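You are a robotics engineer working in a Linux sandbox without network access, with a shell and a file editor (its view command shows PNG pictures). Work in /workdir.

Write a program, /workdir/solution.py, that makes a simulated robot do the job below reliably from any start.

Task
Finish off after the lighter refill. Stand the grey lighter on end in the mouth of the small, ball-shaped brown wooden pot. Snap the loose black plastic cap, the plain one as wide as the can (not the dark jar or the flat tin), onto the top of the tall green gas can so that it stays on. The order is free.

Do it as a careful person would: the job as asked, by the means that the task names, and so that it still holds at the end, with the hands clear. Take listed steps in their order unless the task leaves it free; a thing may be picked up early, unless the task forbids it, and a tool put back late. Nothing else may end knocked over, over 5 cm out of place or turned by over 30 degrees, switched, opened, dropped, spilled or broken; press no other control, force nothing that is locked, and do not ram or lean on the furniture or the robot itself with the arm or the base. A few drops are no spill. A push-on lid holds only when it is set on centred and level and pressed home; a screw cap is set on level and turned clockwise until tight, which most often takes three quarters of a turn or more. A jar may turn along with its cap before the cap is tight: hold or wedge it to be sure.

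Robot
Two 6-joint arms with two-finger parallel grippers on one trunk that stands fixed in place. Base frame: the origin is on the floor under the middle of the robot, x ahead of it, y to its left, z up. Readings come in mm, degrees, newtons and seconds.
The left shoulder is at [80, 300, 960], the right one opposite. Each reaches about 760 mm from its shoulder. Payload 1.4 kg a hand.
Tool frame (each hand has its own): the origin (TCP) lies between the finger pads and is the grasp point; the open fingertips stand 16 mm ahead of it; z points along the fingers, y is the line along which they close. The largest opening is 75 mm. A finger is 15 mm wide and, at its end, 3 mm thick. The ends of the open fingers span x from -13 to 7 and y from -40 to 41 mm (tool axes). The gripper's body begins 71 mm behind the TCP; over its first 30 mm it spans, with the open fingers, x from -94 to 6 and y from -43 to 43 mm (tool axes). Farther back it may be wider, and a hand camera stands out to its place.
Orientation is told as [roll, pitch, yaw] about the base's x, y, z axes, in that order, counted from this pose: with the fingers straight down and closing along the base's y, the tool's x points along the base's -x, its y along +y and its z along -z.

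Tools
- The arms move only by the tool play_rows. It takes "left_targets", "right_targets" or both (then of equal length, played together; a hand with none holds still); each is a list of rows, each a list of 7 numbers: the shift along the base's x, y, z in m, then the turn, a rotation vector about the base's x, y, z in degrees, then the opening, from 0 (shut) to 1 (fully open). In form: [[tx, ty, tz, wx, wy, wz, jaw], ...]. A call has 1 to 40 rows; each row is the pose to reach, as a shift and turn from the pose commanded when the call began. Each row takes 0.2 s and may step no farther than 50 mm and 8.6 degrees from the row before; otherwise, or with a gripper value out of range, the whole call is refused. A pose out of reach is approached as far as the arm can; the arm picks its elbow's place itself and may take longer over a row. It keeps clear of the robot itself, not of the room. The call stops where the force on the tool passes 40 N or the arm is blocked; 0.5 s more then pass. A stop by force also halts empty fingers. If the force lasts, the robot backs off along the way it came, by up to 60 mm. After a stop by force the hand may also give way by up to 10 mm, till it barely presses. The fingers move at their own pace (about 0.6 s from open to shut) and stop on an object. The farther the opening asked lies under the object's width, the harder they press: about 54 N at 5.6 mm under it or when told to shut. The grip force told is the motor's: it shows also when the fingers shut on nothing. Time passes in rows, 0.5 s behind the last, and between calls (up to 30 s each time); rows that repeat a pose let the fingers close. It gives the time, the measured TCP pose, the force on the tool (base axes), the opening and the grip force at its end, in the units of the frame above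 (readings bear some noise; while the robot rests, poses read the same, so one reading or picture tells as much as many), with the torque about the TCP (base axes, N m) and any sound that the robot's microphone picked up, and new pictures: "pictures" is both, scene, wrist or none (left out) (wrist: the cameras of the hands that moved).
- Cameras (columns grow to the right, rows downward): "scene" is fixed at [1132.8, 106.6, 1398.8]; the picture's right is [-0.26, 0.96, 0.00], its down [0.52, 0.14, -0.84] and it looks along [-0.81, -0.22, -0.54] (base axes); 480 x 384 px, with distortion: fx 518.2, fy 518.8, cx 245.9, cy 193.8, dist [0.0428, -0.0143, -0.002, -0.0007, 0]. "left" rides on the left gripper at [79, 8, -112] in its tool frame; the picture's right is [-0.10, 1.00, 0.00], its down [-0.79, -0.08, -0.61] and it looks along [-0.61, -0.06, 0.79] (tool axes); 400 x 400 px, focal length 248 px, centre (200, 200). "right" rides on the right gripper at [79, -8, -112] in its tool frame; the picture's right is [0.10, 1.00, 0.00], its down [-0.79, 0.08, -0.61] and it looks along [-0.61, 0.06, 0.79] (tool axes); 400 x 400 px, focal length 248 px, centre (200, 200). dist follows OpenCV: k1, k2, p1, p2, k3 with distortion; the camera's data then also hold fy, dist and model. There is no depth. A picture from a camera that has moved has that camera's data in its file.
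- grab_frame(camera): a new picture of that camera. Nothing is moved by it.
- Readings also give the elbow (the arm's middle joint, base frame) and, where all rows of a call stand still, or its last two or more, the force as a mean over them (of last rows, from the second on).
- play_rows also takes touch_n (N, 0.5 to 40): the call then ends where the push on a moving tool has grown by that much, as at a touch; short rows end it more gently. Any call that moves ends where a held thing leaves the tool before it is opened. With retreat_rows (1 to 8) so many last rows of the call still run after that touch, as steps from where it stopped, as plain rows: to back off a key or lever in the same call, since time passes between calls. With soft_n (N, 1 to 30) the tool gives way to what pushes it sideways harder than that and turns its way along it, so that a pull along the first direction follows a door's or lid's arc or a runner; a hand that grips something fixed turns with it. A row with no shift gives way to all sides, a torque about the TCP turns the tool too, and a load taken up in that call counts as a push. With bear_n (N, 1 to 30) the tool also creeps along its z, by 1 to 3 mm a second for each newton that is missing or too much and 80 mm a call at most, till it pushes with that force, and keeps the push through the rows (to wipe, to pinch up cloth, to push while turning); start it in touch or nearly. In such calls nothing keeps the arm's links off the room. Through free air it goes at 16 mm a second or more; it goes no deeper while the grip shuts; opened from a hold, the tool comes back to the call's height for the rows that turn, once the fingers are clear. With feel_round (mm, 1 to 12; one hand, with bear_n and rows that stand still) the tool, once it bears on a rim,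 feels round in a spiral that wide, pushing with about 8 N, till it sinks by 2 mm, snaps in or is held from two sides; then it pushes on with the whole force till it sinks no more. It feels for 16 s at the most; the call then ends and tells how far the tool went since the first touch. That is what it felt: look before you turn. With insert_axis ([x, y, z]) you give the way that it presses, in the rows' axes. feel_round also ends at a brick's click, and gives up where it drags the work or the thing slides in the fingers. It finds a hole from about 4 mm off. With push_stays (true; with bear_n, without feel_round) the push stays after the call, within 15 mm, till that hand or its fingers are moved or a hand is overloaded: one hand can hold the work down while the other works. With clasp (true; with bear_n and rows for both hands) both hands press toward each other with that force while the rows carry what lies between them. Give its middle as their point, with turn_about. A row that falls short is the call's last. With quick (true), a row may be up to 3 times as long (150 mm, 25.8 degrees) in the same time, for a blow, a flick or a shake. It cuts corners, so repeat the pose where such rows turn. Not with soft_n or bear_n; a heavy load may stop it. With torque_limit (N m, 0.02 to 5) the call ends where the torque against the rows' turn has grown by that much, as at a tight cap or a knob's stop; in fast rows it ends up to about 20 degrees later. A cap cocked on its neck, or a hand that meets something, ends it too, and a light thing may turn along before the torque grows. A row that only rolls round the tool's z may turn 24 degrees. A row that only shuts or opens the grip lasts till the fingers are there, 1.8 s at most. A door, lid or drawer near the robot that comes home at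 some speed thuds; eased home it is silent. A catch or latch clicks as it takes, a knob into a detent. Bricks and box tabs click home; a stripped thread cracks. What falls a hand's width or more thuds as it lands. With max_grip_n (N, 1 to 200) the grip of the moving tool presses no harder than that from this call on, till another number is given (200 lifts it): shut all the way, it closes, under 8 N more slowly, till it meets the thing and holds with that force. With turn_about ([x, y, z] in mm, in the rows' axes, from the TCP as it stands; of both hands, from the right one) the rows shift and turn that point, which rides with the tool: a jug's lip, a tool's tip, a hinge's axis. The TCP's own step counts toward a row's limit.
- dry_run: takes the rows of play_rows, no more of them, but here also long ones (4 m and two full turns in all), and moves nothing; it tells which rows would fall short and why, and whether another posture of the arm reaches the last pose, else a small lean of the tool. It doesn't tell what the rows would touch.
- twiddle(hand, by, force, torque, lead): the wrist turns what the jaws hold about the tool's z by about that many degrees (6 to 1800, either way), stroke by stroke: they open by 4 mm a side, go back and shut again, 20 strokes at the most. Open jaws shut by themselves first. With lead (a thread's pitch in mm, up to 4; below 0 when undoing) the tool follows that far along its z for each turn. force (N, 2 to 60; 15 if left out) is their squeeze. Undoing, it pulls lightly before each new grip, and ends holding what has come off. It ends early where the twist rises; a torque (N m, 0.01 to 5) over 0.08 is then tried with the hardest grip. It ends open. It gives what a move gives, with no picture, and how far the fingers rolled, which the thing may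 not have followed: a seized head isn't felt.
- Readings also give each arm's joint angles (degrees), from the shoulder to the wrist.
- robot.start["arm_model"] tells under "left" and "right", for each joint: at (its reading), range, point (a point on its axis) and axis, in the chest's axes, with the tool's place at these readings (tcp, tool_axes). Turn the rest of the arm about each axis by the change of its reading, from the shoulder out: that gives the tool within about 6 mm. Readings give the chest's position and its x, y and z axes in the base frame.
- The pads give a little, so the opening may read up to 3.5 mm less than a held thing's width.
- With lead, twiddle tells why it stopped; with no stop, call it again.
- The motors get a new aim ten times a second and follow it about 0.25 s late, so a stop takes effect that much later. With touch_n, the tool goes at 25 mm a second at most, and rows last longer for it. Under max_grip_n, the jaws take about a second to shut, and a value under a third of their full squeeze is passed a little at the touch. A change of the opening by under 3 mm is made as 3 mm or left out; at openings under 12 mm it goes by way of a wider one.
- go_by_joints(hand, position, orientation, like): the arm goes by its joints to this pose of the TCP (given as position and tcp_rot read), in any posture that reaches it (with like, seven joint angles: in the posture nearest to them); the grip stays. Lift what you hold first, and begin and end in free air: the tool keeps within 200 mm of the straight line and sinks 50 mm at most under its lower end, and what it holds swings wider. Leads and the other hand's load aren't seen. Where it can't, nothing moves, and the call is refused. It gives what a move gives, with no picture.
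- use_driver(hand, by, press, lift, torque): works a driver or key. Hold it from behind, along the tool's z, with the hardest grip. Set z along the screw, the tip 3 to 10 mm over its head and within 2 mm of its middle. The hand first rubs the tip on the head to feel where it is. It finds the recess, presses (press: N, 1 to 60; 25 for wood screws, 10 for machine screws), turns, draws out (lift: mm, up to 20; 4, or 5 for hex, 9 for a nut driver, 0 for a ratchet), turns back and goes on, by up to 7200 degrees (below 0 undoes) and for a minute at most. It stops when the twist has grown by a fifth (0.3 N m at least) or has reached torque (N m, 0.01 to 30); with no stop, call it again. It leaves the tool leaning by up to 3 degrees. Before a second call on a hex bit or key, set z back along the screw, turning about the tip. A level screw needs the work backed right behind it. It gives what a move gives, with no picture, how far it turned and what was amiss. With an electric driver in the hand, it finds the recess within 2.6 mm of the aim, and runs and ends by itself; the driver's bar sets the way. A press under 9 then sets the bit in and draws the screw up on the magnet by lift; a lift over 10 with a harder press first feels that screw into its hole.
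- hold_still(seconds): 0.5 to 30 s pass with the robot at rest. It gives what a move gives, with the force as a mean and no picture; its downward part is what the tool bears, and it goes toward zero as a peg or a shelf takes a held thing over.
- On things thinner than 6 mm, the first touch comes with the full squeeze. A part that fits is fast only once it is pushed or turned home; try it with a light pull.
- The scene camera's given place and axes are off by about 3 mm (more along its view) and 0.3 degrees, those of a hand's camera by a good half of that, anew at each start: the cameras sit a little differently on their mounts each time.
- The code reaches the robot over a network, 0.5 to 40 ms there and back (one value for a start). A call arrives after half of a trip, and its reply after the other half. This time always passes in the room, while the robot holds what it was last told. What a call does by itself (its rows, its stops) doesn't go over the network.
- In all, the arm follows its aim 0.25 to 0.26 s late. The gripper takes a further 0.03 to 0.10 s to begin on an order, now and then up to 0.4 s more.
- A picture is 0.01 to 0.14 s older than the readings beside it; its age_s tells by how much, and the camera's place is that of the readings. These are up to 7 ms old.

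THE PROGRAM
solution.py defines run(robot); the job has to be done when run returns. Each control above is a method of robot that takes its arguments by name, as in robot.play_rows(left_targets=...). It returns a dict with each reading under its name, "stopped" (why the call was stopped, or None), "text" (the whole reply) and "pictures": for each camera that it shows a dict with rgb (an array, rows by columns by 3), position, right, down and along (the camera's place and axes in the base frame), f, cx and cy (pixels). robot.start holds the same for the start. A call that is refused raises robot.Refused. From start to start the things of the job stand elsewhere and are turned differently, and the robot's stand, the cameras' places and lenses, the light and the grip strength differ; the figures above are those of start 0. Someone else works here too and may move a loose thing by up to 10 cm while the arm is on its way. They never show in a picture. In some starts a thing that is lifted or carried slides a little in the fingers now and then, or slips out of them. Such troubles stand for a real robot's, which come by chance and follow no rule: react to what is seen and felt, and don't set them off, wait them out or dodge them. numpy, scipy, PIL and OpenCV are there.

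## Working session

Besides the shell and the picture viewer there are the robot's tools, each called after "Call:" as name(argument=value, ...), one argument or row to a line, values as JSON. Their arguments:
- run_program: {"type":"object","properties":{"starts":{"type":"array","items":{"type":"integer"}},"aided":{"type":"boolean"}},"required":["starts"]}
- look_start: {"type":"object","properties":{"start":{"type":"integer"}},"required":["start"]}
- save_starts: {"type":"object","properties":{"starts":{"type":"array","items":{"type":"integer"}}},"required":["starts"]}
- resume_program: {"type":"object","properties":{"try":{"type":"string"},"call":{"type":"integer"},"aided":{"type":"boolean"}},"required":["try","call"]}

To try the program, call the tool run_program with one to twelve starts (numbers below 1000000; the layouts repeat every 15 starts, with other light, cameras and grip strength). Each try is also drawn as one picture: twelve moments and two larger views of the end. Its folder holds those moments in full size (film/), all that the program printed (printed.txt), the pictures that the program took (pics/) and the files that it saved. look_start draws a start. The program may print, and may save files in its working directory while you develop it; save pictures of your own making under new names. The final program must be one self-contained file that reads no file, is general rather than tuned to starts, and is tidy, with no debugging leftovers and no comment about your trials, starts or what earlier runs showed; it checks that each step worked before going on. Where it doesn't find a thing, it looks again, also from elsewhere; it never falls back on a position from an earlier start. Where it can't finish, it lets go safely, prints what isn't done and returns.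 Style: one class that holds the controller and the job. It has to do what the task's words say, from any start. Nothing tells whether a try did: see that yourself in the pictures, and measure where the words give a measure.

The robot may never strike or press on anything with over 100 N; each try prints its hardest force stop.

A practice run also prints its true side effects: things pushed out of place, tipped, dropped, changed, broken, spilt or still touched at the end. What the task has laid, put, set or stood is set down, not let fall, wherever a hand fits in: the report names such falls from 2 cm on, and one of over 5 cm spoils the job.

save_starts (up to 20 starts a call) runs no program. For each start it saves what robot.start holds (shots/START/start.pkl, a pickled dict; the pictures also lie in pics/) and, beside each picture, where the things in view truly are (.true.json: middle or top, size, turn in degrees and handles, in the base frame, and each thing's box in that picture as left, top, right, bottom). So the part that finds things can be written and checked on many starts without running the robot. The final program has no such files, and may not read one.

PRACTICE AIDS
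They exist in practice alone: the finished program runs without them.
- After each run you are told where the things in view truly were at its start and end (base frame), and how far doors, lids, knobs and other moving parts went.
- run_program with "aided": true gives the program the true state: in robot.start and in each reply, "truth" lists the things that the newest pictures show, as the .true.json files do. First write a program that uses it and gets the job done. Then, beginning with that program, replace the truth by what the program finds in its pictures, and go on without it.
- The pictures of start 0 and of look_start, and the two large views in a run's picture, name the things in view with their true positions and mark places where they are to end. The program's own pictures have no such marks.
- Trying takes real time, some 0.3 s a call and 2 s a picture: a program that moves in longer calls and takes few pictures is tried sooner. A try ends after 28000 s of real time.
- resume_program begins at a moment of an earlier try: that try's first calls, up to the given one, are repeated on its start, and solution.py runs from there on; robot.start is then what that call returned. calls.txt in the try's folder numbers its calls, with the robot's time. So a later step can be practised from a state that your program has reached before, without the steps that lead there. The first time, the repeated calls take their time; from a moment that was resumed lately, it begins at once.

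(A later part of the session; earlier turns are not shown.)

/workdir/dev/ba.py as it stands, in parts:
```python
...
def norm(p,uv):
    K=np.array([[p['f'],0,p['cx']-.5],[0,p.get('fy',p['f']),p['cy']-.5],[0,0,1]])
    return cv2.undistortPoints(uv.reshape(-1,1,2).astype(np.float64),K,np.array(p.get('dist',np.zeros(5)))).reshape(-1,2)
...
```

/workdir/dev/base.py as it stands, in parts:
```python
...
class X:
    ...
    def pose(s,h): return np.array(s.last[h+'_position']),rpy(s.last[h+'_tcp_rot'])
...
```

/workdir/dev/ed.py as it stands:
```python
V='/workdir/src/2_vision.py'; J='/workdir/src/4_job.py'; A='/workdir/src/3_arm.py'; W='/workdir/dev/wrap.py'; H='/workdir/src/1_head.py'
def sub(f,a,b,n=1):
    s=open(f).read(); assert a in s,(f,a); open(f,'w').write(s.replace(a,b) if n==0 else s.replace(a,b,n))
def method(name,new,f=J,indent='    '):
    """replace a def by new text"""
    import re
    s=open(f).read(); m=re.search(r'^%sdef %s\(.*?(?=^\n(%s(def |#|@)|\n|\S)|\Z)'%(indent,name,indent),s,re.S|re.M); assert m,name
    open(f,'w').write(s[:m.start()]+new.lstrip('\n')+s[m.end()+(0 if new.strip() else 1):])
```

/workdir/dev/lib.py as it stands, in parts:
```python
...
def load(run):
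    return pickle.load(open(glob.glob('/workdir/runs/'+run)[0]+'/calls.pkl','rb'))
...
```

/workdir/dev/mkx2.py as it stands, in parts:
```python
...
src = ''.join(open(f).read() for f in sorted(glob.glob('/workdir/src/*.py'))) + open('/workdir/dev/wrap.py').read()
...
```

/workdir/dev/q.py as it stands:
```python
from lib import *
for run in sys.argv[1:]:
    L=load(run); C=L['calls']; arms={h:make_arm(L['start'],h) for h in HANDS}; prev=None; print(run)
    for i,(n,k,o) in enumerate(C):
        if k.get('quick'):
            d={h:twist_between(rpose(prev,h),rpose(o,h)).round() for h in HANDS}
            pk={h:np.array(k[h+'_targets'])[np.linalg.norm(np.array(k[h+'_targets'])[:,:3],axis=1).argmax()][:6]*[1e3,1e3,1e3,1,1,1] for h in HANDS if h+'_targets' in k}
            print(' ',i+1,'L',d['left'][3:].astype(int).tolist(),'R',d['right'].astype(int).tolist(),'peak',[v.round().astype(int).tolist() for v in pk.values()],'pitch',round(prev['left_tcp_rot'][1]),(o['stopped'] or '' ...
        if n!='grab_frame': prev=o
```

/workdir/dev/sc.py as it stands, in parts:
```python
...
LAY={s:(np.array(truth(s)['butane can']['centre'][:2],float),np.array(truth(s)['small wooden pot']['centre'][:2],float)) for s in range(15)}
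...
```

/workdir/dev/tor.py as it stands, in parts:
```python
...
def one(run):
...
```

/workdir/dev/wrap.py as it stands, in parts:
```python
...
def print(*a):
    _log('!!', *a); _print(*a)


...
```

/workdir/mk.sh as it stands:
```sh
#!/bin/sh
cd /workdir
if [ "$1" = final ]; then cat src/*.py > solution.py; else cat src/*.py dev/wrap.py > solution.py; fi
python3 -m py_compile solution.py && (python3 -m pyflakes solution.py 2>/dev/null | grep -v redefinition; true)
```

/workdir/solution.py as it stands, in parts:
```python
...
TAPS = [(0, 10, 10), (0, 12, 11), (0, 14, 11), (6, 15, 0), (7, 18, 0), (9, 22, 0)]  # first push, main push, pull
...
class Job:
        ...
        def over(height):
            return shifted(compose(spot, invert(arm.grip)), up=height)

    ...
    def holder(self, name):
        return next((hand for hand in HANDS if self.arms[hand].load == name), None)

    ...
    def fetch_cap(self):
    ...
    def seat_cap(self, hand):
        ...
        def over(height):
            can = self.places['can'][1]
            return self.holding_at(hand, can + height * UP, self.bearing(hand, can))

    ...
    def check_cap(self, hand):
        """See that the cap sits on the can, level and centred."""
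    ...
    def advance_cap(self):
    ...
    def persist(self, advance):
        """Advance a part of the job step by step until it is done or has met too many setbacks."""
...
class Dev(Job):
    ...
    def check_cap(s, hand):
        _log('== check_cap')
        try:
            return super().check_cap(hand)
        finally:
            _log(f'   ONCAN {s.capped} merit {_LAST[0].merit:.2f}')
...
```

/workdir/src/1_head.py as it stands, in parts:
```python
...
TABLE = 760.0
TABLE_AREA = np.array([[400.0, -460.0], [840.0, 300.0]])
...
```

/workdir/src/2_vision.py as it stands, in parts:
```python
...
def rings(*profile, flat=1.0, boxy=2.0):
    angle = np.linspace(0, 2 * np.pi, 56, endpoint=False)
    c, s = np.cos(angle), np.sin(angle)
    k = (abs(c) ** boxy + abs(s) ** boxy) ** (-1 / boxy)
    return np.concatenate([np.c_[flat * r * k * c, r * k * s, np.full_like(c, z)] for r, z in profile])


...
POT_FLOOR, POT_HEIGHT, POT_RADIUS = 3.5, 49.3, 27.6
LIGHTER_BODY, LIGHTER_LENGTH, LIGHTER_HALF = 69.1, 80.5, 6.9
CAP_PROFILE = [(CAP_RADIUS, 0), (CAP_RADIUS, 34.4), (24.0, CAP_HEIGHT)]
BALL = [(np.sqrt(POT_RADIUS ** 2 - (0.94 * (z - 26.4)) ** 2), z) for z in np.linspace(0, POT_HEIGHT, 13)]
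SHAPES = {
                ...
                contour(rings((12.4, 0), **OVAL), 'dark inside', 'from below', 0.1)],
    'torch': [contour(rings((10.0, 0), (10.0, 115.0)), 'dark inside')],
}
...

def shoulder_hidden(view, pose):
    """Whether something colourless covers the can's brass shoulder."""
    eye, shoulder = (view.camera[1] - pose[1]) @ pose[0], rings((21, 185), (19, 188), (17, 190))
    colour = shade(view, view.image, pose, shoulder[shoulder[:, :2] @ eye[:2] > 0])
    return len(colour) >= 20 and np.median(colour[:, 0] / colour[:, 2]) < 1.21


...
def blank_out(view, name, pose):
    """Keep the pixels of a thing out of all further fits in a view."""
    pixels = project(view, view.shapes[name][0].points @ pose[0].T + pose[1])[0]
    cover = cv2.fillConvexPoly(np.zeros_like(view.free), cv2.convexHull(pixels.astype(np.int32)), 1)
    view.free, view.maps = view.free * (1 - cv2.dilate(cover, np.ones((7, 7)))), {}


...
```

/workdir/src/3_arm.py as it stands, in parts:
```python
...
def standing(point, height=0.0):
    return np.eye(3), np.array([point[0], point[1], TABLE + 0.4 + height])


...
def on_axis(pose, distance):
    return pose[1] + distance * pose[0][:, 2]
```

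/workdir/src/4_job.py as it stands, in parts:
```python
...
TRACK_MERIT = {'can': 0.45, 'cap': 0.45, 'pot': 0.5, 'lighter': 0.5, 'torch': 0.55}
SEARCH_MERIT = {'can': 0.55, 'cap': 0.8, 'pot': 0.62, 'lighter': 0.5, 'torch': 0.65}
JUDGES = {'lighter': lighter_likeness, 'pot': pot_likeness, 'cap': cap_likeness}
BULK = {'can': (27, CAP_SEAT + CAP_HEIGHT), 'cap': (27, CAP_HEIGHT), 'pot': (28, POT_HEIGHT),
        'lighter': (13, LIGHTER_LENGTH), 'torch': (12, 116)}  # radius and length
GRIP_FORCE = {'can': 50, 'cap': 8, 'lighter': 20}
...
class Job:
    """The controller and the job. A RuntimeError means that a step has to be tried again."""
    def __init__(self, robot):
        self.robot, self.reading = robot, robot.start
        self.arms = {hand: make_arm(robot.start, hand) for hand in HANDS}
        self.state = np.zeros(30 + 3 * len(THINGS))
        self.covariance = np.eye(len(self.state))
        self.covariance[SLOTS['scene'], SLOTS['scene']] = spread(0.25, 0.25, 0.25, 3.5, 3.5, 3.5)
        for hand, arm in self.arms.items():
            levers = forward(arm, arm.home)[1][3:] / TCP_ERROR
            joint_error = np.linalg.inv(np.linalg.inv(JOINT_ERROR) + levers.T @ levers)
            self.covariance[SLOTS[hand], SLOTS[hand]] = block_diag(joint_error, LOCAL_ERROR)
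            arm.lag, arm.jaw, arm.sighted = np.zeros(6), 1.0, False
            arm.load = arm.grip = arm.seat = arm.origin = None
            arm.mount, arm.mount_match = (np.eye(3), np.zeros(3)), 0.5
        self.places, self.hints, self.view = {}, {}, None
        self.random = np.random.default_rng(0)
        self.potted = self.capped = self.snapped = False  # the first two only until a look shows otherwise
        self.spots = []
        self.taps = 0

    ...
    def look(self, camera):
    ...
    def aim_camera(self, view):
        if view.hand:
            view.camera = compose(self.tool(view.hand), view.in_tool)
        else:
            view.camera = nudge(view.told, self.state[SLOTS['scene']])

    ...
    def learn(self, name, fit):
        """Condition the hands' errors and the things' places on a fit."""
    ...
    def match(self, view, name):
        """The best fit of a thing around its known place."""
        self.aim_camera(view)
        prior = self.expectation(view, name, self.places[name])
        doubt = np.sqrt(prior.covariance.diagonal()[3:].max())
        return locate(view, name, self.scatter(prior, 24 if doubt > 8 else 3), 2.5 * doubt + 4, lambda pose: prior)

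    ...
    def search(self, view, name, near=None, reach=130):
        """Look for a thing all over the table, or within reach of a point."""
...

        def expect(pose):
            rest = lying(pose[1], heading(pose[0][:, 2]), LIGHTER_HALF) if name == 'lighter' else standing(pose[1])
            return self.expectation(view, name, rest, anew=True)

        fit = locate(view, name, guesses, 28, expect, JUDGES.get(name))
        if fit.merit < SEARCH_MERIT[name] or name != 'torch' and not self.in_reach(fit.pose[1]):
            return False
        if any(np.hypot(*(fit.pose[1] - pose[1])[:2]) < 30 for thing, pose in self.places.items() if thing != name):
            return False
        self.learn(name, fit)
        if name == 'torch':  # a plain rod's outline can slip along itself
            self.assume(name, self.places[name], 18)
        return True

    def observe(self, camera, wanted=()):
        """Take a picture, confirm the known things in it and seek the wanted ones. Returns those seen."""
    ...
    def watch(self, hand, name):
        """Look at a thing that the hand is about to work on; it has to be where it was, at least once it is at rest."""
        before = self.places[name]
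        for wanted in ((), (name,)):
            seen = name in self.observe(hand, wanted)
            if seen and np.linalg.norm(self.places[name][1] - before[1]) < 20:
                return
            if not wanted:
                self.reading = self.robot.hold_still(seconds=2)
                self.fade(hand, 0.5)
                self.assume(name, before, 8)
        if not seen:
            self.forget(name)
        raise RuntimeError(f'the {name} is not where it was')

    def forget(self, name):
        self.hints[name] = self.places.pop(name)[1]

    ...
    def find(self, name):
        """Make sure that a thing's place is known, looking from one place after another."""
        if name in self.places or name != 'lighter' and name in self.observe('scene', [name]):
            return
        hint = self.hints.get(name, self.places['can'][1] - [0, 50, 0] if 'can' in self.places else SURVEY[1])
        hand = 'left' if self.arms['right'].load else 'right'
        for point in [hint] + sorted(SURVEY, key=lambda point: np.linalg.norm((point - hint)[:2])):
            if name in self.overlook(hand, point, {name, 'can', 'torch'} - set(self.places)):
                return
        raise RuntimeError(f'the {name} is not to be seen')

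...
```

```bash
cd /workdir; python3 - <<'E'
import sys; sys.path.insert(0,'dev')
from ed import *
sub(V,'''def shoulder_hidden(view, pose):''','''def torch_likeness(view, pose):
    """Whether all of the black rod is seen against the table, where no strip of the dark trunk can pass for it."""
    eye = view.camera[1]
    sight = on_axis(pose, TORCH_LENGTH) - eye
    return float(eye[0] + sight[0] * (TABLE - eye[2]) / sight[2] > TABLE_AREA[0, 0])


def shoulder_hidden(view, pose):''')
sub(V,"LIGHTER_BODY, LIGHTER_LENGTH, LIGHTER_HALF = 69.1, 80.5, 6.9\n","LIGHTER_BODY, LIGHTER_LENGTH, LIGHTER_HALF = 69.1, 80.5, 6.9\nTORCH_LENGTH = 115.0\n")
sub(V,"rings((10.0, 0), (10.0, 115.0))","rings((10.0, 0), (10.0, TORCH_LENGTH))")
sub(J,"'torch': (12, 116)}","'torch': (12, TORCH_LENGTH)}")
sub(J,"'cap': cap_likeness}","'cap': cap_likeness, 'torch': torch_likeness}")
sub(J,"""        if any(np.hypot(*(fit.pose[1] - pose[1])[:2]) < 30 for thing, pose in self.places.items() if thing != name):
            return False
        self.learn(name, fit)
""","""        rivals = {thing for thing, pose in self.places.items() if np.hypot(*(fit.pose[1] - pose[1])[:2]) < 30} - {name}
        if rivals == {'torch'} and self.match(view, 'torch').merit < TRACK_MERIT['torch']:
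            self.forget('torch')
        elif rivals:
            return False
        self.learn(name, fit)
""")
sub(J,"""        if not seen:
            self.forget(name)
""","""        if not seen:
            self.forget(name)
            self.elusive.add(name)
""")
sub(J,"if name in self.places or name != 'lighter' and name in self.observe('scene', [name]):","if name in self.places or name not in self.elusive and name in self.observe('scene', [name]):")
sub(J,"""        raise RuntimeError(f'the {name} is not to be seen')""","""        if name not in self.observe('scene', [name]):
            raise RuntimeError(f'the {name} is not to be seen')""")
sub(J,"""        self.random = np""","""        self.elusive = {'lighter'}  # sought with a hand's camera first
        self.random = np""")
E
./mk.sh
cat > dev/sc2.py <<'E'
"""first scene search on all saved starts and logged runs; misses, wrong finds and best false merits"""
from sc import *
class Q(R):
    def __init__(s,start): s.start=start
def two(a):
    n,f=a; d=pickle.load(open(f,'rb')); j=Job(Q(d['start'] if 'calls' in d else d)); j.observe('scene',['can','pot','cap','torch']); can,pot=LAY[n%15]; o=[]
    true=dict(can=can,pot=pot,cap=can+[101,-163],torch=can+[166,-96]); false={}
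    for name,p in true.items():
        if name not in j.places: o.append((name,'miss'))
        elif np.hypot(*(j.places[name][1][:2]-p))>(15 if name!='torch' else 45): o.append((name,f'WRONG {M[name].merit:.2f} {j.places[name][1][:2].round()}'))
    keep=dict(j.places),j.state.copy(),j.covariance.copy()
    for name,p in true.items():
        j.places,j.state,j.covariance={},keep[1].copy(),keep[2].copy()
        v=j.look('scene'); j.aim_camera(v); blank_out(v,name,standing(p)); j.search(v,name); f=M[name]
        if hasattr(f,'pose') and np.hypot(*(f.pose[1][:2]-p))>40: false[name]=(round(float(f.merit),2),n,(f.pose[1][:2]-can).round().tolist())
    return n,o,false
if __name__=='__main__':
    from multiprocessing import Pool
    S={int(d):f'/workdir/shots/{d}/start.pkl' for d in os.listdir('/workdir/shots')}
    for f in glob.glob('/workdir/runs/*/calls.pkl'):
        n=int(f.split('start')[1].split('/')[0].split('_')[0])
        if n not in S and pickle.load(open(f,'rb'))['start']['t']==0: S[n]=f
    if len(sys.argv)>1: S={n:f for n,f in S.items() if n>=int(sys.argv[1]) and 'shots' in f}
    A=Pool(2).map(two,sorted(S.items()),1); print(len(A))
    for name in ('can','pot','cap','torch'):
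        miss=[n for n,o,_ in A if (name,'miss') in o]
        print(name,'missed',len(miss),miss if len(miss)<6 else '','wrong',[(n,x) for n,o,_ in A for t,x in o if t==name and x!='miss'],'false',sorted((f[name] for _,_,f in A if name in f),reverse=True)[:4])
E
cd dev; time OMP_NUM_THREADS=1 python3 sc2.py
```

```text
152
can missed 0 [] wrong [(490318, 'WRONG 0.91 [544. 147.]')] false [(0.58, 199, [175.0, 159.0]), (0.57, 331, [184.0, 22.0]), (0.55, 968125, [185.0, 20.0]), (0.55, 133, [167.0, 44.0])]
pot missed 1 [755590] wrong [] false [(0.56, 221, [109.0, 55.0]), (0.56, 0, [108.0, -20.0]), (0.55, 166522, [212.0, 186.0]), (0.55, 25, [109.0, -204.0])]
cap missed 7  wrong [(100, 'WRONG 0.99 [616.  -1.]'), (490318, 'WRONG 0.86 [645. -14.]')] false [(0.72, 31422, [-1.0, -4.0]), (0.72, 507, [12.0, -12.0]), (0.71, 862920, [-6.0, -8.0]), (0.7, 755590, [1.0, -9.0])]
torch missed 15  wrong [] false [(0.65, 783469, [227.0, 201.0]), (0.61, 883387, [230.0, 205.0]), (0.59, 199, [149.0, 186.0]), (0.58, 770795, [199.0, -61.0])]
real	2m54.506s
user	5m7.477s
sys	0m15.758s
```

```bash
cd /workdir; OMP_NUM_THREADS=1 python3 - <<'E'
import sys; sys.argv=['x']; sys.path.insert(0,'dev')
import tor
print(tor.one('runs/060_start240759')); print(tor.one('runs/059_start982438'))
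E
cat dev/mkx2.py; cd dev; python3 q.py ../runs/060_* | grep -v runs | cut -c1-200; grep -A0 -E "quick" ../runs/060_*/log.txt | cut -c1-40,150-260
```

```text
060_start240759 scene [165. -97.] then [166. -97.] match 0.00 sh 0.14 | search False 
059_start982438 scene [198. -75.] then [196. -77.] match 0.00 sh 0.00 | search False 
"""mkx2.py n "(push,pull),.." : aided repeated two-hand taps through the real press_cap (cap only)"""
import sys,glob
src = ''.join(open(f).read() for f in sorted(glob.glob('/workdir/src/*.py'))) + open('/workdir/dev/wrap.py').read()
open('/workdir/solution.py','w').write(src+f'\nCOUNT={sys.argv[1]}\nVAR=[{sys.argv[2]}]\n'+'''
class X(Dev):
    ph=[]
    def truth(self):
        T={t['name']:t for t in self.robot.grab_frame(camera='scene')['truth']}
        return np.array(T['paper tissue strip']['own_corners'])[:,:2],np.array(T['butane can']['centre'][:2]),T['butane can']['yaw'],T['butane can']['tilt']
    def drive(self, paths, **k):
        if k.get('max_grip_n')==50 or k.get('quick'): self.ph.append(self.truth())
        try: return super().drive(paths, **k)
        finally:
            if k.get('quick'):
                self.ph.append(self.truth())
                o=[c[2] for c in self.robot.calls if c[1].get('quick')][-1]
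                self.note=('!' if 'snap' in str(o.get('heard')) else '')+('B' if 'blocked' in str(o['stopped']) else 'F' if o['stopped'] else '')+('s' if 'short' in o['text'] else '')+str(len(paths))
    def run(self):
        self.observe('scene', ['can', 'pot', 'cap', 'torch'])
        self.overlook('right', self.places['can'][1] - [0, 50, 0])
        self.fetch_cap(); self.seat_cap('left'); a=self.truth(); out=[]
        self.park=lambda hand: None
        for k in range(COUNT):
            TAPS[:]=[VAR[k%len(VAR)]]; self.snapped=False; self.note='-'; self.ph=[]
            try: self.press_cap()
            except RuntimeError as e:
                if 'snap' not in str(e): self.note+=' '+str(e)[:50]
            b=self.truth(); P=self.ph+[b]; out.append(self.note+' '+' '.join(f'{np.linalg.norm(a[0]-b[0],axis=1).max():.0f}/{np.linalg.norm(a[1]-b[1]):.0f}/{b[3]}' for a,b in zip(P,P[1:])))
            if b[3]>5: break
        _print('; '.join(out), 'nozzle', self.robot.truth['thick filling nozzle']['centre'])
Dev = X
''')
  100 L [0, -1, 11] R [0, 0, 0, 1, 0, 0] peak [[-24, 3, -52, 4, 11, -1], [22, 20, 139, 16, -16, 0]] pitch -25 
  137 L [-1, -1, 10] R [0, 0, 0, 0, 0, 0] peak [[-33, 16, -70, 7, 15, 0]] pitch -25 
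  103 L [1, -2, 14] R [0, 0, 0, 0, 0, 0] peak [[-19, 10, -52, 5, 10, 0], [24, 22, 134, 15, -16, 0]] pitch -24 
  108 L [1, -1, 14] R [0, 0, 0, 0, -1, 0] peak [[-19, 9, -49, 5, 10, 0], [21, 19, 138, 15, -17, 0]] pitch -23 
  105 L [0, 0, 11] R [0, 0, 0, 0, 0, 0] peak [[-20, 9, -50, 5, 10, 0], [19, 20, 139, 16, -17, 0]] pitch -23 
  101 L [0, 0, 10] R [9, -9, 0, 11, 13, 72] peak [[-26, 9, -59, 4, 12, 0], [12, 14, 158, 17, -17, 1]] pitch -29 
  101 L [0, -4, 9] R [0, 0, 0, 0, 0, 0] peak [[-21, 6, -52, 5, 10, -1], [19, 17, 138, 15, -16, 0]] pitch -24 
  104 L [-1, -1, 7] R [0, 0, 0, 0, 0, -1] peak [[-20, 10, -51, 5, 10, 0], [15, 16, 136, 15, -16, 0]] pitch -23 
../runs/060_start166522/log.txt:#100 t=1 snap | miss [1.0, -0.4, -0.5] | miss [1.2, 0.2, 0.1]
--
../runs/060_start240759/log.txt:#137 t=3]  snap | miss [-0.4, -0.6, -2.3]
--
../runs/060_start276113/log.txt:#103 t=1]  snap | miss [1.4, -2.1, 2.6] | miss [-0.1, -0.1, -0.6]
--
../runs/060_start293613/log.txt:#108 t=1]  snap | miss [1.3, -0.6, 1.6] | miss [0.3, 0.4, 0.1]
--
../runs/060_start317581/log.txt:#105 t=1]  snap | miss [-0.0, 0.4, -0.6] | miss [0.8, 0.4, 0.4]
--
../runs/060_start490318/log.txt:#101 t=1]  snap | miss [-0.2, -0.8, -1.9] | miss [10.9, 12.2, 71.7]
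--
../runs/060_start583161/log.txt:#101 t=1]  snap | miss [0.4, -2.9, -3.1] | miss [0.1, 0.1, -0.2]
--
../runs/060_start809201/log.txt:#104 t=1]  snap | miss [-0.6, -0.4, -4.8] | miss [0.5, -0.7, -1.0]
```

```bash
cd /workdir; sed -n '/== tap/,$p' runs/060_start490318/log.txt | cut -c1-250; cd dev; python3 - <<'E'
from lib import *
L=load('../runs/060_start490318'); C=L['calls']
for i in (98,99,100,101,102):
    n,k,o=C[i]; print(i+1,n,{a:b for a,b in k.items() if 'targets' not in a}); 
    if i in (100,101): print(o['text'][:900]); print(np.round(np.array(k['right_targets'])*[1e3,1e3,1e3,1,1,1,1]).astype(int).tolist())
    if n!='grab_frame': print(o['t'],o['right_position'],o['right_force'],o['right_grip_width'],o['right_joint angles'])
E
```

```text
== tap ['left']
#94 t=158.1 play_rows right n=27  [452.4, 84.2, 890.8] [22.1, -79.7, 23.1] w 75.1 F [-1.5, -2.8, 4.0]   | miss [-0.3, -0.7, -1.8]
   [95 right] track can ok merit 0.68 m 0.68 sh 1.00 sur 2.0 tw [-1.0, 6.9, 4.2] at [538.4, 157.4, 869.0]
#96 t=161.1 play_rows right n=11  [488.8, 126.2, 892.5] [25.7, -80.6, 20.4] w 75.1 F [-4.7, -5.5, 3.4]   | miss [-0.6, 0.3, 2.1]
   [97 right] track can ok merit 0.69 m 0.69 sh 0.77 sur 2.9 tw [0.6, 2.5, 6.2] at [538.5, 157.2, 869.0]
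#98 t=165.0 play_rows right n=15  [531.5, 165.1, 892.4] [28.2, -80.7, 17.9] w 75.1 F [-4.8, -3.1, 1.4]   | miss [1.6, -0.2, 2.1]
== settle ['right']
   [99 right] track can ok merit 0.80 m 0.80 sh 0.41 sur 0.6 tw [1.0, 0.4, -0.0] at [538.6, 157.4, 869.0]
#100 t=167.1 play_rows right n=3 {'max_grip_n': 50} [531.8, 164.7, 891.2] [29.1, -80.0, 16.6] w 52.1 F [-2.6, -3.7, 2.7]   | miss [-0.7, 0.5, -1.3]
#101 t=169.8 play_rows left n=11 {'quick': True} [548.1, 161.5, 1019.3] [-0.9, -29.1, -16.1] w 0.0 F [-4.7, 0.7, -2.5]  snap | miss [-0.2, -0.8, -1.9] | miss [10.9, 12.2, 71.7]
#102 t=171.2 play_rows right n=4 {'max_grip_n': 200} [541.3, 174.3, 949.2] [111.0, -84.9, -64.9] w 75.1 F [-6.1, -6.8, 2.8]   | miss [-1.0, -3.1, -14.3]
#103 t=176.9 play_rows right n=26  [449.8, 88.4, 895.9] [26.4, -79.7, 19.2] w 75.1 F [1.7, 2.0, -2.3]   | miss [-1.0, 0.8, -2.9]
#104 t=180.3 play_rows left n=14  [519.7, 172.6, 1023.1] [-0.5, -28.9, -15.7] w 0.0 F [6.2, -1.3, 3.1]   | miss [0.6, 2.1, -0.9]
#105 t=181.8 play_rows left n=3 {'max_grip_n': 200} [519.6, 172.8, 1022.7] [-0.6, -29.2, -15.5] w 74.8 F [5.2, -1.8, 2.2]   | miss [0.4, 0.4, -0.0]
== check_cap
   [106 left] track can ok merit 0.77 m 0.77 sh 0.82 sur 2.5 tw [3.2, 6.4, -2.2] at [538.8, 157.7, 869.0]
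   ONCAN True merit 0.68
#107 t=186.3 play_rows left n=17  [352.7, 269.2, 967.0] [-0.7, -9.8, 0.3] w 74.8 F [1.7, -0.6, 0.3]   | miss [-2.0, 2.1, 2.7]
#108 t=192.3 play_rows right n=27  [354.8, -249.5, 964.9] [3.5, -12.9, -3.6] w 75.1 F [1.9, 0.4, -1.7]   | miss [0.3, -0.6, 3.8]
   [109 scene] track can ok merit 0.89 m 0.89 sh 1.00 sur 1.9 tw [1.3, -4.7, 5.9] at [539.1, 157.9, 869.0]
   [109 scene] track pot ok merit 0.86 m 0.86 sh 1.00 sur 0.9 tw [1.1, 6.1, -11.5] at [625.5, -229.8, 785.0]
99 grab_frame {'camera': 'right'}
100 play_rows {'max_grip_n': 50}
167.1 [531.8, 164.7, 891.2] [-2.6, -3.7, 2.7] 52.1 [43.7, 52.3, 0.0, 88.0, -41.7, 87.5, 4.5]
101 play_rows {'quick': True}
t: 169.8
left_position: [548.1, 161.5, 1019.3]
left_tcp_rot: [-0.9, -29.1, -16.1]
left_force: [-4.7, 0.7, -2.5]
left_wrist_torque: [0.01, -0.05, 0.0]
left_grip_width: 0.0
left_grip_force: 46.0
left_joint angles: [15.5, 41.4, 0.0, 40.8, 68.7, 88.7, -0.5]
left_elbow: [248.0, 248.1, 1158.1]
right_position: [542.6, 177.4, 963.5]
right_tcp_rot: [128.9, -83.8, -82.6]
right_force: [-0.5, -0.5, 5.7]
right_wrist_torque: [0.01, 0.1, 0.08]
right_grip_width: 50.5
right_grip_force: 46.9
right_joint angles: [43.8, 50.6, 0.0, 85.9, -50.4, 87.6, 5.0]
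right_elbow: [221.9, -144.9, 1128.0]
left joints allow a turn about the tool's z of: [120.0, -120.0]
right joints allow a turn about the tool's z of: [110.0, -120.0]
chest position: [-0.2, -0.1, 960.2]
chest axes: [[1.0, 0.0, 0.0001], [0.0, 1.0, 0.0], [-0.0001, 0.0, 1.0]]
heard: snap
[[5, 6, 37, 3, -3, 0, 0], [5, 6, 37, 3, -3, 0, 0], [12, 14, 158, 17, -17, 1, 0], [9, 8, 54, 6, -6, 0, 0], [7, 6, 44, 5, -5, 0, 0], [6, 5, 34, 4, -4, 0, 0], [4, 3, 24, 3, -3, 0, 0], [2, 2, 14, 1, -2, 0, 0], [0, 0, 4, 0, 0, 0, 0], [-2, -2, -6, -1, 1, 0, 0], [-2, -2, -6, -1, 1, 0, 0]]
169.8 [542.6, 177.4, 963.5] [-0.5, -0.5, 5.7] 50.5 [43.8, 50.6, 0.0, 85.9, -50.4, 87.6, 5.0]
102 play_rows {'max_grip_n': 200}
t: 171.2
left_position: [548.2, 161.5, 1019.3]
left_tcp_rot: [-0.9, -29.1, -16.1]
left_force: [-5.5, 0.6, -2.4]
left_mean force: [-5.22, 0.87, -2.34]
left_wrist_torque: [0.03, -0.05, 0.0]
left_grip_width: 0.0
left_grip_force: 46.3
left_joint angles: [15.5, 41.4, 0.0, 40.8, 68.7, 88.7, -0.5]
left_elbow: [248.0, 248.1, 1158.1]
right_position: [541.3, 174.3, 949.2]
right_tcp_rot: [111.0, -84.9, -64.9]
right_force: [-6.1, -6.8, 2.8]
right_mean force: [-4.81, -4.11, 1.51]
right_wrist_torque: [0.0, 0.0, -0.04]
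right_grip_width: 75.1
right_grip_force: 0.0
right_joint angles: [43.7, 51.0, 0.0, 86.7, -49.6, 87.7, 4.9]
right_elbow: [223.1, -143.9, 1126.1]
right joints allow a turn about the tool's z of: [110.0, -120.0]
chest position: [-0.1, -0.1, 960.2]
chest axes: [[1.0, 0.0, 0.0], [0.0, 1.0, 0.0], [0.0, 0.0, 1.0]]
[[6, 6, 36, 5, -4, 0, 1], [13, 13, 71, 9, -9, 0, 1], [13, 13, 71, 9, -9, 0, 1], [13, 13, 71, 9, -9, 0, 1]]
171.2 [541.3, 174.3, 949.2] [-6.1, -6.8, 2.8] 75.1 [43.7, 51.0, 0.0, 86.7, -49.6, 87.7, 4.9]
103 play_rows {}
176.9 [449.8, 88.4, 895.9] [1.7, 2.0, -2.3] 75.1 [43.9, 34.1, 0.0, 122.6, -57.5, 88.0, 4.3]
```

```bash
cd /workdir; python3 - <<'E'
s=open('dev/mkx2.py').read()
s=s.replace("open('/workdir/solution.py','w').write(src+","src=src.replace('over(10)','over(GAP[0])').replace('over(20), mm=12','over(GAP[0]+10), mm=12')+'\\nGAP=[10]\\n'\nopen('/workdir/solution.py','w').write(src+")
s=s.replace("TAPS[:]=[VAR[k%len(VAR)]];","GAP[0],*v=VAR[k%len(VAR)]; TAPS[:]=[v];")
s=s.replace("+str(len(paths))","+str(len(paths))+f' g{GAP[0]} R{o[\"right_position\"][2]-z0:.0f}'").replace("        try: return super().drive","        z0=self.reading['right_position'][2]\n        try: return super().drive")
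s=s.replace("f'{np.linalg.norm(a[0]-b[0],axis=1).max():.0f}/{np.linalg.norm(a[1]-b[1]):.0f}/{b[3]}' for a,b in zip(P,P[1:])","f'{np.linalg.norm(a[0]-b[0],axis=1).max():.0f}/{np.linalg.norm(a[1]-b[1]):.0f}' for a,b in zip(P,P[1:])")
open('dev/mkx3.py','w').write(s)
E
python3 dev/mkx3.py 12 "(13,0,6,9),(10,0,10,10)"; python3 -m py_compile solution.py
```

```text
(no output)
```

Call:
run_program(
  starts=[809201,490318,276113],
  aided=true,
)

```text
start 809201: the program ran to its end; ended at 467 s after 333 calls; force stops 0; side effects: none; picture: runs/061_start809201/film.png
truly, at the start (base frame, mm): pocket lighter middle [478.0, 45.0, 768.0], turned -85.0 degrees; small wooden pot middle [546.0, -257.0, 784.0], turned 24.0 degrees; butane can middle [499.0, 113.0, 857.0], turned -75.0 degrees; square file middle [433.0, 267.0, 763.0], turned -65.0 degrees; mechanical pencil middle [499.0, 219.0, 764.0], turned -48.0 degrees; steel micro spatula middle [465.0, 155.0, 762.0], turned 6.0 degrees; stubby screwdriver middle [562.0, 221.0, 770.0], turned 14.0 degrees; ballpoint pen middle [566.0, 215.0, 765.0], turned -94.0 degrees; clipper lever middle [604.0, 291.0, 767.0], turned to -0.0 degrees (shut 0.0, open 360.0); nail clipper middle [605.0, 293.0, 765.0], turned -109.0 degrees; brass spacer middle [618.0, 331.0, 764.0], turned 16.0 degrees; thick filling nozzle middle [450.0, 78.0, 767.0], turned 0.0 degrees; chewing gum pack middle [617.0, 234.0, 764.0], turned -39.0 degrees; splitter lead middle [580.0, 142.0, 764.0]; splitter lead middle [588.0, 138.0, 764.0]; splitter socket middle [552.0, 97.0, 765.0], turned 82.0 degrees
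truly, at the end (base frame, mm): pocket lighter middle [478.0, 45.0, 768.0], turned -85.0 degrees; small wooden pot middle [546.0, -257.0, 784.0], turned 24.0 degrees; butane can middle [494.0, 120.0, 857.0], turned -79.0 degrees; can cap middle [494.0, 120.0, 959.0], turned 6.0 degrees; thick filling nozzle middle [450.0, 79.0, 767.0], turned -2.0 degrees; paper tissue strip middle [480.0, 26.0, 762.0], its own corners [[428.0, -143.0, 760.0], [523.0, -142.0, 760.0], [544.0, 193.0, 778.0], [441.0, 179.0, 763.0]], 100% lying open; push pin middle [488.0, 5.0, 765.0], turned 78.0 degrees; spark wheel middle [517.0, 47.0, 768.0], turned to 0.0 degrees (shut 0.0, open 360.0); steel micro spatula middle [465.0, 155.0, 762.0], turned 6.0 degrees; splitter socket middle [552.0, 97.0, 765.0], turned 82.0 degrees; wrapped plaster middle [569.0, 40.0, 760.0], its own corners [[546.0, -1.0, 760.0], [611.0, 59.0, 760.0], [611.0, 59.0, 760.0], [531.0, 23.0, 761.0]], 100% lying open; splitter socket middle [565.0, 95.0, 765.0], turned 88.0 degrees; thin gold ring middle [583.0, 118.0, 762.0], turned 19.0 degrees; splitter lead middle [580.0, 142.0, 764.0]; mechanical pencil middle [499.0, 219.0, 764.0], turned -48.0 degrees; splitter lead middle [588.0, 138.0, 764.0]
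truly, parts that move: clipper lever turns from 0 (shut) to 360 (open) degrees: -0 at the start, -0 to -0 on the way, -0 at the end; spark wheel turns from 0 (shut) to 360 (open) degrees: 0 at the start, 0 to 0 on the way, 0 at the end; valve stem slides from 0 (shut) to 2 (open) mm: -0 at the start, -0 to -0 on the way, -0 at the end; torch button slides from 0 (shut) to 2 (open) mm: -0 at the start, -0 to -0 on the way, -0 at the end; gas lever slides from 0 (shut) to 3 (open) mm: -0 at the start, -0 to -0 on the way, -0 at the end
!2 g13 R-1 0/2 0/3 0/1; 2 g10 R-1 0/1 0/2 0/0; 2 g13 R-1 1/1 1/1 1/1; 2 g10 R-0 1/1 1/1 1/2; 2 g13 R0 0/0 0/1 0/0; 2 g10 R-1 0/1 1/1 1/1; 2 g13 R-0 0/0 1/1 0/0; 2 g10 R-0 0/2 0/2 1/1; 2 g13 R0 0/1 1/1 0/0; 2 g10 R-0 0/0 1/0 0/1; 2 g13 R-0 0/1 1/2 1/1; 2 g10 R-0 0/1 1/1 2/1 nozzle [450.0, 79.0, 767.0]
t 466.4 calls 333 pics 105 cpu 55

start 490318: the program ran to its end; ended at 522 s after 341 calls; force stops 1, the hardest at 40 N; side effects: none; picture: runs/061_start490318/film.png
truly, at the start (base frame, mm): pocket lighter middle [528.0, 95.0, 768.0], turned -85.0 degrees; small wooden pot middle [636.0, -224.0, 784.0], turned 173.0 degrees; butane can middle [549.0, 163.0, 857.0], turned -75.0 degrees; square file middle [483.0, 317.0, 763.0], turned -65.0 degrees; mechanical pencil middle [549.0, 269.0, 764.0], turned -48.0 degrees; stubby screwdriver middle [612.0, 271.0, 770.0], turned 14.0 degrees; thick filling nozzle middle [500.0, 128.0, 767.0], turned 0.0 degrees; ballpoint pen middle [616.0, 265.0, 765.0], turned -94.0 degrees; paper tissue strip middle [530.0, 76.0, 761.0], its own corners [[477.0, -93.0, 760.0], [573.0, -93.0, 760.0], [595.0, 245.0, 771.0], [491.0, 229.0, 763.0]], 100% lying open; splitter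 lead middle [630.0, 192.0, 764.0]; splitter socket middle [602.0, 147.0, 765.0], turned 82.0 degrees; clipper lever middle [654.0, 341.0, 767.0], turned to -0.0 degrees (shut 0.0, open 360.0); nail clipper middle [655.0, 343.0, 765.0], turned -109.0 degrees; splitter lead middle [638.0, 188.0, 764.0]; splitter socket middle [615.0, 145.0, 765.0], turned 88.0 degrees; chewing gum pack middle [667.0, 284.0, 764.0], turned -39.0 degrees
truly, at the end (base frame, mm): pocket lighter middle [528.0, 95.0, 768.0], turned -85.0 degrees; small wooden pot middle [636.0, -224.0, 784.0], turned 173.0 degrees; butane can middle [577.0, 198.0, 857.0], turned -77.0 degrees; can cap middle [579.0, 197.0, 959.0], turned 10.0 degrees; paper tissue strip middle [530.0, 75.0, 762.0], its own corners [[478.0, -94.0, 760.0], [574.0, -93.0, 760.0], [588.0, 239.0, 774.0], [493.0, 227.0, 779.0]], 100% lying open; steel micro spatula middle [510.0, 214.0, 762.0], turned 24.0 degrees; splitter socket middle [602.0, 147.0, 765.0], turned 82.0 degrees; splitter socket middle [615.0, 145.0, 765.0], turned 88.0 degrees; wrapped plaster middle [619.0, 90.0, 760.0], its own corners [[596.0, 49.0, 760.0], [661.0, 109.0, 760.0], [661.0, 109.0, 760.0], [581.0, 73.0, 761.0]], 100% lying open; thin gold ring middle [633.0, 168.0, 762.0], turned 19.0 degrees; splitter lead middle [630.0, 192.0, 764.0]; splitter lead middle [638.0, 188.0, 764.0]; gold cluster ring middle [649.0, 158.0, 763.0], turned 53.0 degrees; mechanical pencil middle [551.0, 271.0, 764.0], turned -42.0 degrees; gold signet ring middle [668.0, 159.0, 763.0], turned -91.0 degrees; stubby screwdriver middle [612.0, 271.0, 770.0], turned 14.0 degrees
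truly, parts that move: clipper lever turns from 0 (shut) to 360 (open) degrees: -0 at the start, -0 to -0 on the way, -0 at the end; torch button slides from 0 (shut) to 2 (open) mm: -0 at the start, -0 to -0 on the way, -0 at the end; valve stem slides from 0 (shut) to 2 (open) mm: -0 at the start, -0 to -0 on the way, -0 at the end; gas lever slides from 0 (shut) to 3 (open) mm: -0 at the start, -0 to -0 on the way, -0 at the end; upper ear cup turns from 0 (shut) to 60 (open) degrees: -0 at the start, -0 to -0 on the way, -0 at the end
Traceback (most recent call last):
  File "solution.py", line 1489, in run
    job.run()
    ~~~~~~~^^
  File "solution.py", line 1525, in run
    try: self.press_cap()
         ~~~~~~~~~~~~~~^^
  File "solution.py", line 1468, in f
    return getattr(Job, name)(s, *a, **k)
           ~~~~~~~~~~~~~~~~~~^^^^^^^^^^^^
  File "solution.py", line 1183, in press_cap
    self.tap(hand)
    ~~~~~~~~^^^^^^
  File "solution.py", line 1468, in f
    return getattr(Job, name)(s, *a, **k)
           ~~~~~~~~~~~~~~~~~~^^^^^^^^^^^^
  File "solution.py", line 1157, in tap
    self.drive(paths, quick=True)
    ~~~~~~~~~~^^^^^^^^^^^^^^^^^^^
  File "solution.py", line 1515, in drive
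    self.ph.append(self.truth())
                   ~~~~~~~~~~^^
  File "solution.py", line 1508, in truth
    return np.array(T['paper tissue strip']['own_corners'])[:,:2],np.array(T['butane can']['centre'][:2]),T['butane can']['yaw'],T['butane can']['tilt']
                    ~^^^^^^^^^^^^^^^^^^^^^^
KeyError: 'paper tissue strip'

t 521.8 calls 341 pics 108 cpu 54

start 276113: the program ran to its end; ended at 484 s after 341 calls; force stops 0; side effects: none; picture: runs/061_start276113/film.png
truly, at the start (base frame, mm): pocket lighter middle [478.0, 45.0, 768.0], turned -85.0 degrees; small wooden pot middle [653.0, -243.0, 784.0], turned -151.0 degrees; butane can middle [499.0, 113.0, 857.0], turned -75.0 degrees; square file middle [433.0, 267.0, 763.0], turned -65.0 degrees; mechanical pencil middle [499.0, 219.0, 764.0], turned -48.0 degrees; steel micro spatula middle [465.0, 155.0, 762.0], turned 6.0 degrees; stubby screwdriver middle [562.0, 221.0, 770.0], turned 14.0 degrees; ballpoint pen middle [566.0, 215.0, 765.0], turned -94.0 degrees; clipper lever middle [604.0, 291.0, 767.0], turned to -0.0 degrees (shut 0.0, open 360.0); nail clipper middle [605.0, 293.0, 765.0], turned -109.0 degrees; brass spacer middle [618.0, 331.0, 764.0], turned 16.0 degrees; chewing gum pack middle [617.0, 234.0, 764.0], turned -39.0 degrees; thick filling nozzle middle [450.0, 78.0, 767.0], turned 0.0 degrees; splitter lead middle [580.0, 142.0, 764.0]; splitter lead middle [588.0, 138.0, 764.0]; splitter socket middle [552.0, 97.0, 765.0], turned 82.0 degrees
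truly, at the end (base frame, mm): pocket lighter middle [483.0, 49.0, 768.0], turned -87.0 degrees; small wooden pot middle [653.0, -243.0, 784.0], turned -151.0 degrees; butane can middle [522.0, 120.0, 857.0], turned -72.0 degrees; can cap middle [524.0, 120.0, 959.0], turned 21.0 degrees; thick filling nozzle middle [459.0, 84.0, 770.0], turned 8.0 degrees; paper tissue strip middle [485.0, 26.0, 763.0], its own corners [[431.0, -136.0, 760.0], [527.0, -137.0, 760.0], [546.0, 175.0, 770.0], [447.0, 157.0, 776.0]], 93% lying open; push pin middle [492.0, 9.0, 765.0], turned 75.0 degrees; spark wheel middle [521.0, 48.0, 768.0], turned to 0.0 degrees (shut 0.0, open 360.0); steel micro spatula middle [465.0, 155.0, 762.0], turned 7.0 degrees; splitter socket middle [552.0, 97.0, 765.0], turned 82.0 degrees; splitter socket middle [565.0, 95.0, 765.0], turned 88.0 degrees; wrapped plaster middle [571.0, 29.0, 760.0], its own corners [[543.0, -9.0, 760.0], [614.0, 43.0, 760.0], [614.0, 43.0, 760.0], [531.0, 16.0, 762.0]], 100% lying open; thin gold ring middle [583.0, 118.0, 762.0], turned 19.0 degrees; splitter lead middle [580.0, 142.0, 764.0]; splitter lead middle [588.0, 138.0, 764.0]; gold cluster ring middle [599.0, 108.0, 763.0], turned 53.0 degrees
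truly, parts that move: clipper lever turns from 0 (shut) to 360 (open) degrees: -0 at the start, -0 to -0 on the way, -0 at the end; smoked box lid turns from 0 (shut) to 110 (open) degrees: -0 at the start, -0 to -0 on the way, -0 at the end; valve stem slides from 0 (shut) to 2 (open) mm: -0 at the start, -0 to -0 on the way, -0 at the end; torch button slides from 0 (shut) to 2 (open) mm: -0 at the start, -0 to -0 on the way, -0 at the end; gas lever slides from 0 (shut) to 3 (open) mm: -0 at the start, -0 to -0 on the way, -0 at the end; spark wheel turns from 0 (shut) to 360 (open) degrees: 0 at the start, 0 to 0 on the way, 0 at the end
!2 g13 R40 0/1 10/12 1/0; 2 g10 R-0 0/0 5/1 6/4; 2 g13 R-0 1/0 2/0 1/1; 2 g10 R-0 0/0 6/2 1/2; 2 g13 R-0 0/0 4/0 0/1; 2 g10 R-0 0/0 2/0 0/1; 2 g13 R-1 0/0 1/1 1/0; 2 g10 R0 1/1 4/3 1/2; 2 g13 R30 0/0 7/16 1/1; 2 g10 R-0 0/0 4/1 1/0; 2 g13 R-0 1/0 2/2 0/1; 2 g10 R-0 0/1 2/1 0/0 nozzle [459.0, 84.0, 767.0]
t 483.3 calls 341 pics 109 cpu 61
```

```bash
cd /workdir/dev; cat > q7.py <<'E'
from lib import *
for run in sys.argv[1:]:
    L=load(run); C=L['calls']; print(run); prev=None; T={}
    for i,(n,k,o) in enumerate(C):
        if k.get('quick'):
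            def can(rng):
                for j in rng:
                    for t in (C[j][2].get('truth') or []) if j<len(C) and C[j][0]=='grab_frame' else []:
                        if t['name']=='butane can': return t['centre'],t['tilt']
            print(' ',i+1,'dL',np.round(np.array(o['left_position'])-prev['left_position']).astype(int).tolist(),'dR',np.round(np.array(o['right_position'])-prev['right_position']).astype(int).tolist(),'w',prev['right_grip_width'],o['right_grip_width'],'g',prev['right_grip_force'],'peak',round(max(r[2] for r in k['right_targets'])*1e3) if 'right_targets' in k else '',can(range(i-1,0,-1)),can(range(i+1,i+9)),(o['stopped'] or '')[:60],o.get('heard') or '')
        if n!='grab_frame': prev=o
E
python3 q7.py ../runs/061_start490318 ../runs/061_start276113; grep -h -E "SLID|slipped" ../runs/06[01]_start{490318,276113,809201}/log.txt | cut -c1-150
```

```text
../runs/061_start490318
  50 dL [-1, -3, 10] dR [0, 1, 0] w 52.1 52.1 g 46.9 peak 141 ([549.0, 163.0, 857.0], 0) ([550.0, 164.0, 857.0], 1)  snap
  74 dL [2, -1, 7] dR [0, 1, 0] w 52.1 52.1 g 47.2 peak 156 ([550.0, 166.0, 857.0], 0) ([551.0, 166.0, 857.0], 0)  
  100 dL [2, -1, 9] dR [0, 0, 0] w 52.1 52.1 g 45.0 peak 143 ([551.0, 167.0, 857.0], 0) ([552.0, 167.0, 857.0], 0)  
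  124 dL [1, -1, 14] dR [-1, 1, 0] w 52.1 52.1 g 44.9 peak 157 ([552.0, 167.0, 857.0], 0) ([550.0, 168.0, 857.0], 1)  
  148 dL [-4, 5, -14] dR [10, 7, 54] w 52.1 53.7 g 47.3 peak 145 ([551.0, 169.0, 857.0], 0) ([559.0, 178.0, 857.0], 0) stopped in row 5 (left hand): the force on the tool passed i 
  177 dL [3, 3, 5] dR [0, 1, 0] w 52.1 52.1 g 46.7 peak 161 ([558.0, 179.0, 857.0], 1) ([557.0, 180.0, 857.0], 0)  
  203 dL [-1, 1, 8] dR [7, 5, 36] w 51.8 52.1 g 46.9 peak 145 ([558.0, 181.0, 857.0], 0) ([565.0, 187.0, 857.0], 1)  
  229 dL [0, 0, 11] dR [1, 0, 0] w 52.1 52.1 g 46.3 peak 166 ([569.0, 188.0, 857.0], 1) ([570.0, 187.0, 857.0], 1)  
  255 dL [2, 2, 12] dR [2, 1, 4] w 52.1 52.1 g 47.8 peak 150 ([570.0, 187.0, 857.0], 2) ([572.0, 189.0, 857.0], 1)  
  281 dL [-3, -1, -12] dR [0, 1, 2] w 51.8 51.8 g 47.5 peak 165 ([573.0, 190.0, 857.0], 1) ([572.0, 191.0, 858.0], 1) stopped in row 4 (right hand): the arm was blocked; the comm 
  310 dL [0, 0, 17] dR [0, -1, -1] w 52.1 52.1 g 46.2 peak 151 ([572.0, 191.0, 857.0], 1) ([573.0, 190.0, 857.0], 2)  
  338 dL [2, -1, 6] dR [8, 6, 48] w 52.1 52.1 g 46.8 peak 165 ([572.0, 191.0, 857.0], 1) ([579.0, 198.0, 857.0], 2)  
../runs/061_start276113
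  55 dL [2, -1, 14] dR [12, 9, 40] w 52.3 52.3 g 45.5 peak 126 ([499.0, 111.0, 857.0], 0) ([509.0, 117.0, 857.0], 0)  snap
  81 dL [3, -1, 13] dR [1, 0, 0] w 51.9 51.9 g 45.1 peak 137 ([509.0, 117.0, 857.0], 0) ([510.0, 117.0, 857.0], 1)  
  105 dL [0, -1, 11] dR [0, 0, 0] w 52.3 52.3 g 46.2 peak 122 ([506.0, 116.0, 857.0], 1) ([506.0, 116.0, 857.0], 1)  
  131 dL [-2, -1, 10] dR [2, 0, 0] w 52.3 52.3 g 45.8 peak 139 ([505.0, 115.0, 857.0], 1) ([507.0, 116.0, 857.0], 1)  
  155 dL [0, -1, 15] dR [0, -1, 0] w 51.9 51.9 g 45.3 peak 126 ([509.0, 116.0, 857.0], 0) ([509.0, 116.0, 857.0], 0)  
  179 dL [-1, -2, 12] dR [0, 0, 0] w 51.9 51.9 g 45.1 peak 140 ([509.0, 115.0, 857.0], 0) ([509.0, 115.0, 857.0], 0)  
  205 dL [1, -1, 14] dR [0, -1, -1] w 51.9 51.9 g 45.2 peak 126 ([510.0, 115.0, 857.0], 1) ([510.0, 114.0, 857.0], 0)  
  229 dL [-1, -3, 10] dR [1, -1, 0] w 51.9 51.9 g 45.5 peak 139 ([509.0, 114.0, 857.0], 1) ([511.0, 112.0, 857.0], 1)  
  255 dL [0, -2, 12] dR [10, 9, 30] w 51.9 51.9 g 45.0 peak 126 ([513.0, 112.0, 857.0], 1) ([524.0, 123.0, 857.0], 2)  
  283 dL [1, 0, 13] dR [-1, 0, 0] w 51.9 51.9 g 45.1 peak 142 ([524.0, 122.0, 857.0], 2) ([523.0, 123.0, 857.0], 2)  
  309 dL [1, -1, 13] dR [0, -2, 0] w 51.9 51.9 g 44.4 peak 129 ([523.0, 123.0, 857.0], 2) ([523.0, 121.0, 857.0], 2)  
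  333 dL [-5, -2, 16] dR [-2, -2, 0] w 51.9 51.9 g 45.2 peak 143 ([523.0, 121.0, 857.0], 2) ([522.0, 120.0, 857.0], 1)  
   [44] grip lighter merit 0.85 steady 0.62 tw [0.4, -2.4, -0.0, 1.7, 0.2, 1.8] SLID foot [51.4, 0.1, 37.6] pitch 63.7 
   [75] grip cap merit 0.89 steady 0.11 tw [0.1, 0.7, 0.0, 4.4, 0.5, 1.2] SLID foot [14.9, 0.5, 20.3] pitch 41.1 
   [19] grip cap merit 0.93 steady 0.56 tw [0.1, 0.1, -0.0, -0.7, -0.1, 2.0] SLID foot [20.5, -0.1, 22.3] pitch 53.6 err [-0.3, -1.0, 0.9] true [544.0
   [44] grip lighter merit 0.90 steady 0.66 tw [0.1, -1.7, 0.3, 1.8, 0.0, -0.3] SLID foot [52.3, -0.5, 33.3] pitch 65.1 
   [75] grip cap merit 0.90 steady 0.24 tw [-0.2, 0.5, 0.1, 3.8, 0.5, 10.5] SLID foot [17.4, 0.5, 34.6] pitch 40.1 
   [28] grip cap merit 0.97 steady 0.67 tw [0.2, -1.3, -0.1, 0.5, -0.1, -1.2] SLID foot [20.5, 0.1, 29.2] pitch 39.0 err [-4.7, -1.7, -0.5] true [498.
```

```bash
cd /workdir; sed -i "s/T={t\['name'\]:t for t in self.robot.grab_frame(camera='scene')\['truth'\]}/self.robot.grab_frame(camera='scene'); T=self.robot.truth/" dev/mkx3.py
python3 - <<'E'
s=open('/workdir/dev/mkx3.py').read()
s=s.replace("self.fetch_cap(); self.seat_cap('left');","self.persist(lambda: self.capped and not self.holder('cap') and not self.check_cap('left') or self.advance_cap());")
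open('/workdir/dev/mkx3.py','w').write(s)
E
python3 dev/mkx3.py 10 "(14,0,6,8)"; python3 -m py_compile solution.py; tail -22 solution.py | cut -c1-150 | head -14
```

```text
        if k.get('max_grip_n')==50 or k.get('quick'): self.ph.append(self.truth())
        z0=self.reading['right_position'][2]
        try: return super().drive(paths, **k)
        finally:
            if k.get('quick'):
                self.ph.append(self.truth())
                o=[c[2] for c in self.robot.calls if c[1].get('quick')][-1]
                self.note=('!' if 'snap' in str(o.get('heard')) else '')+('B' if 'blocked' in str(o['stopped']) else 'F' if o['stopped'] else '')+('s'
    def run(self):
        self.observe('scene', ['can', 'pot', 'cap', 'torch'])
        self.overlook('right', self.places['can'][1] - [0, 50, 0])
        self.persist(lambda: self.capped and not self.holder('cap') and not self.check_cap('left') or self.advance_cap()); a=self.truth(); out=[]
        self.park=lambda hand: None
        for k in range(COUNT):
```

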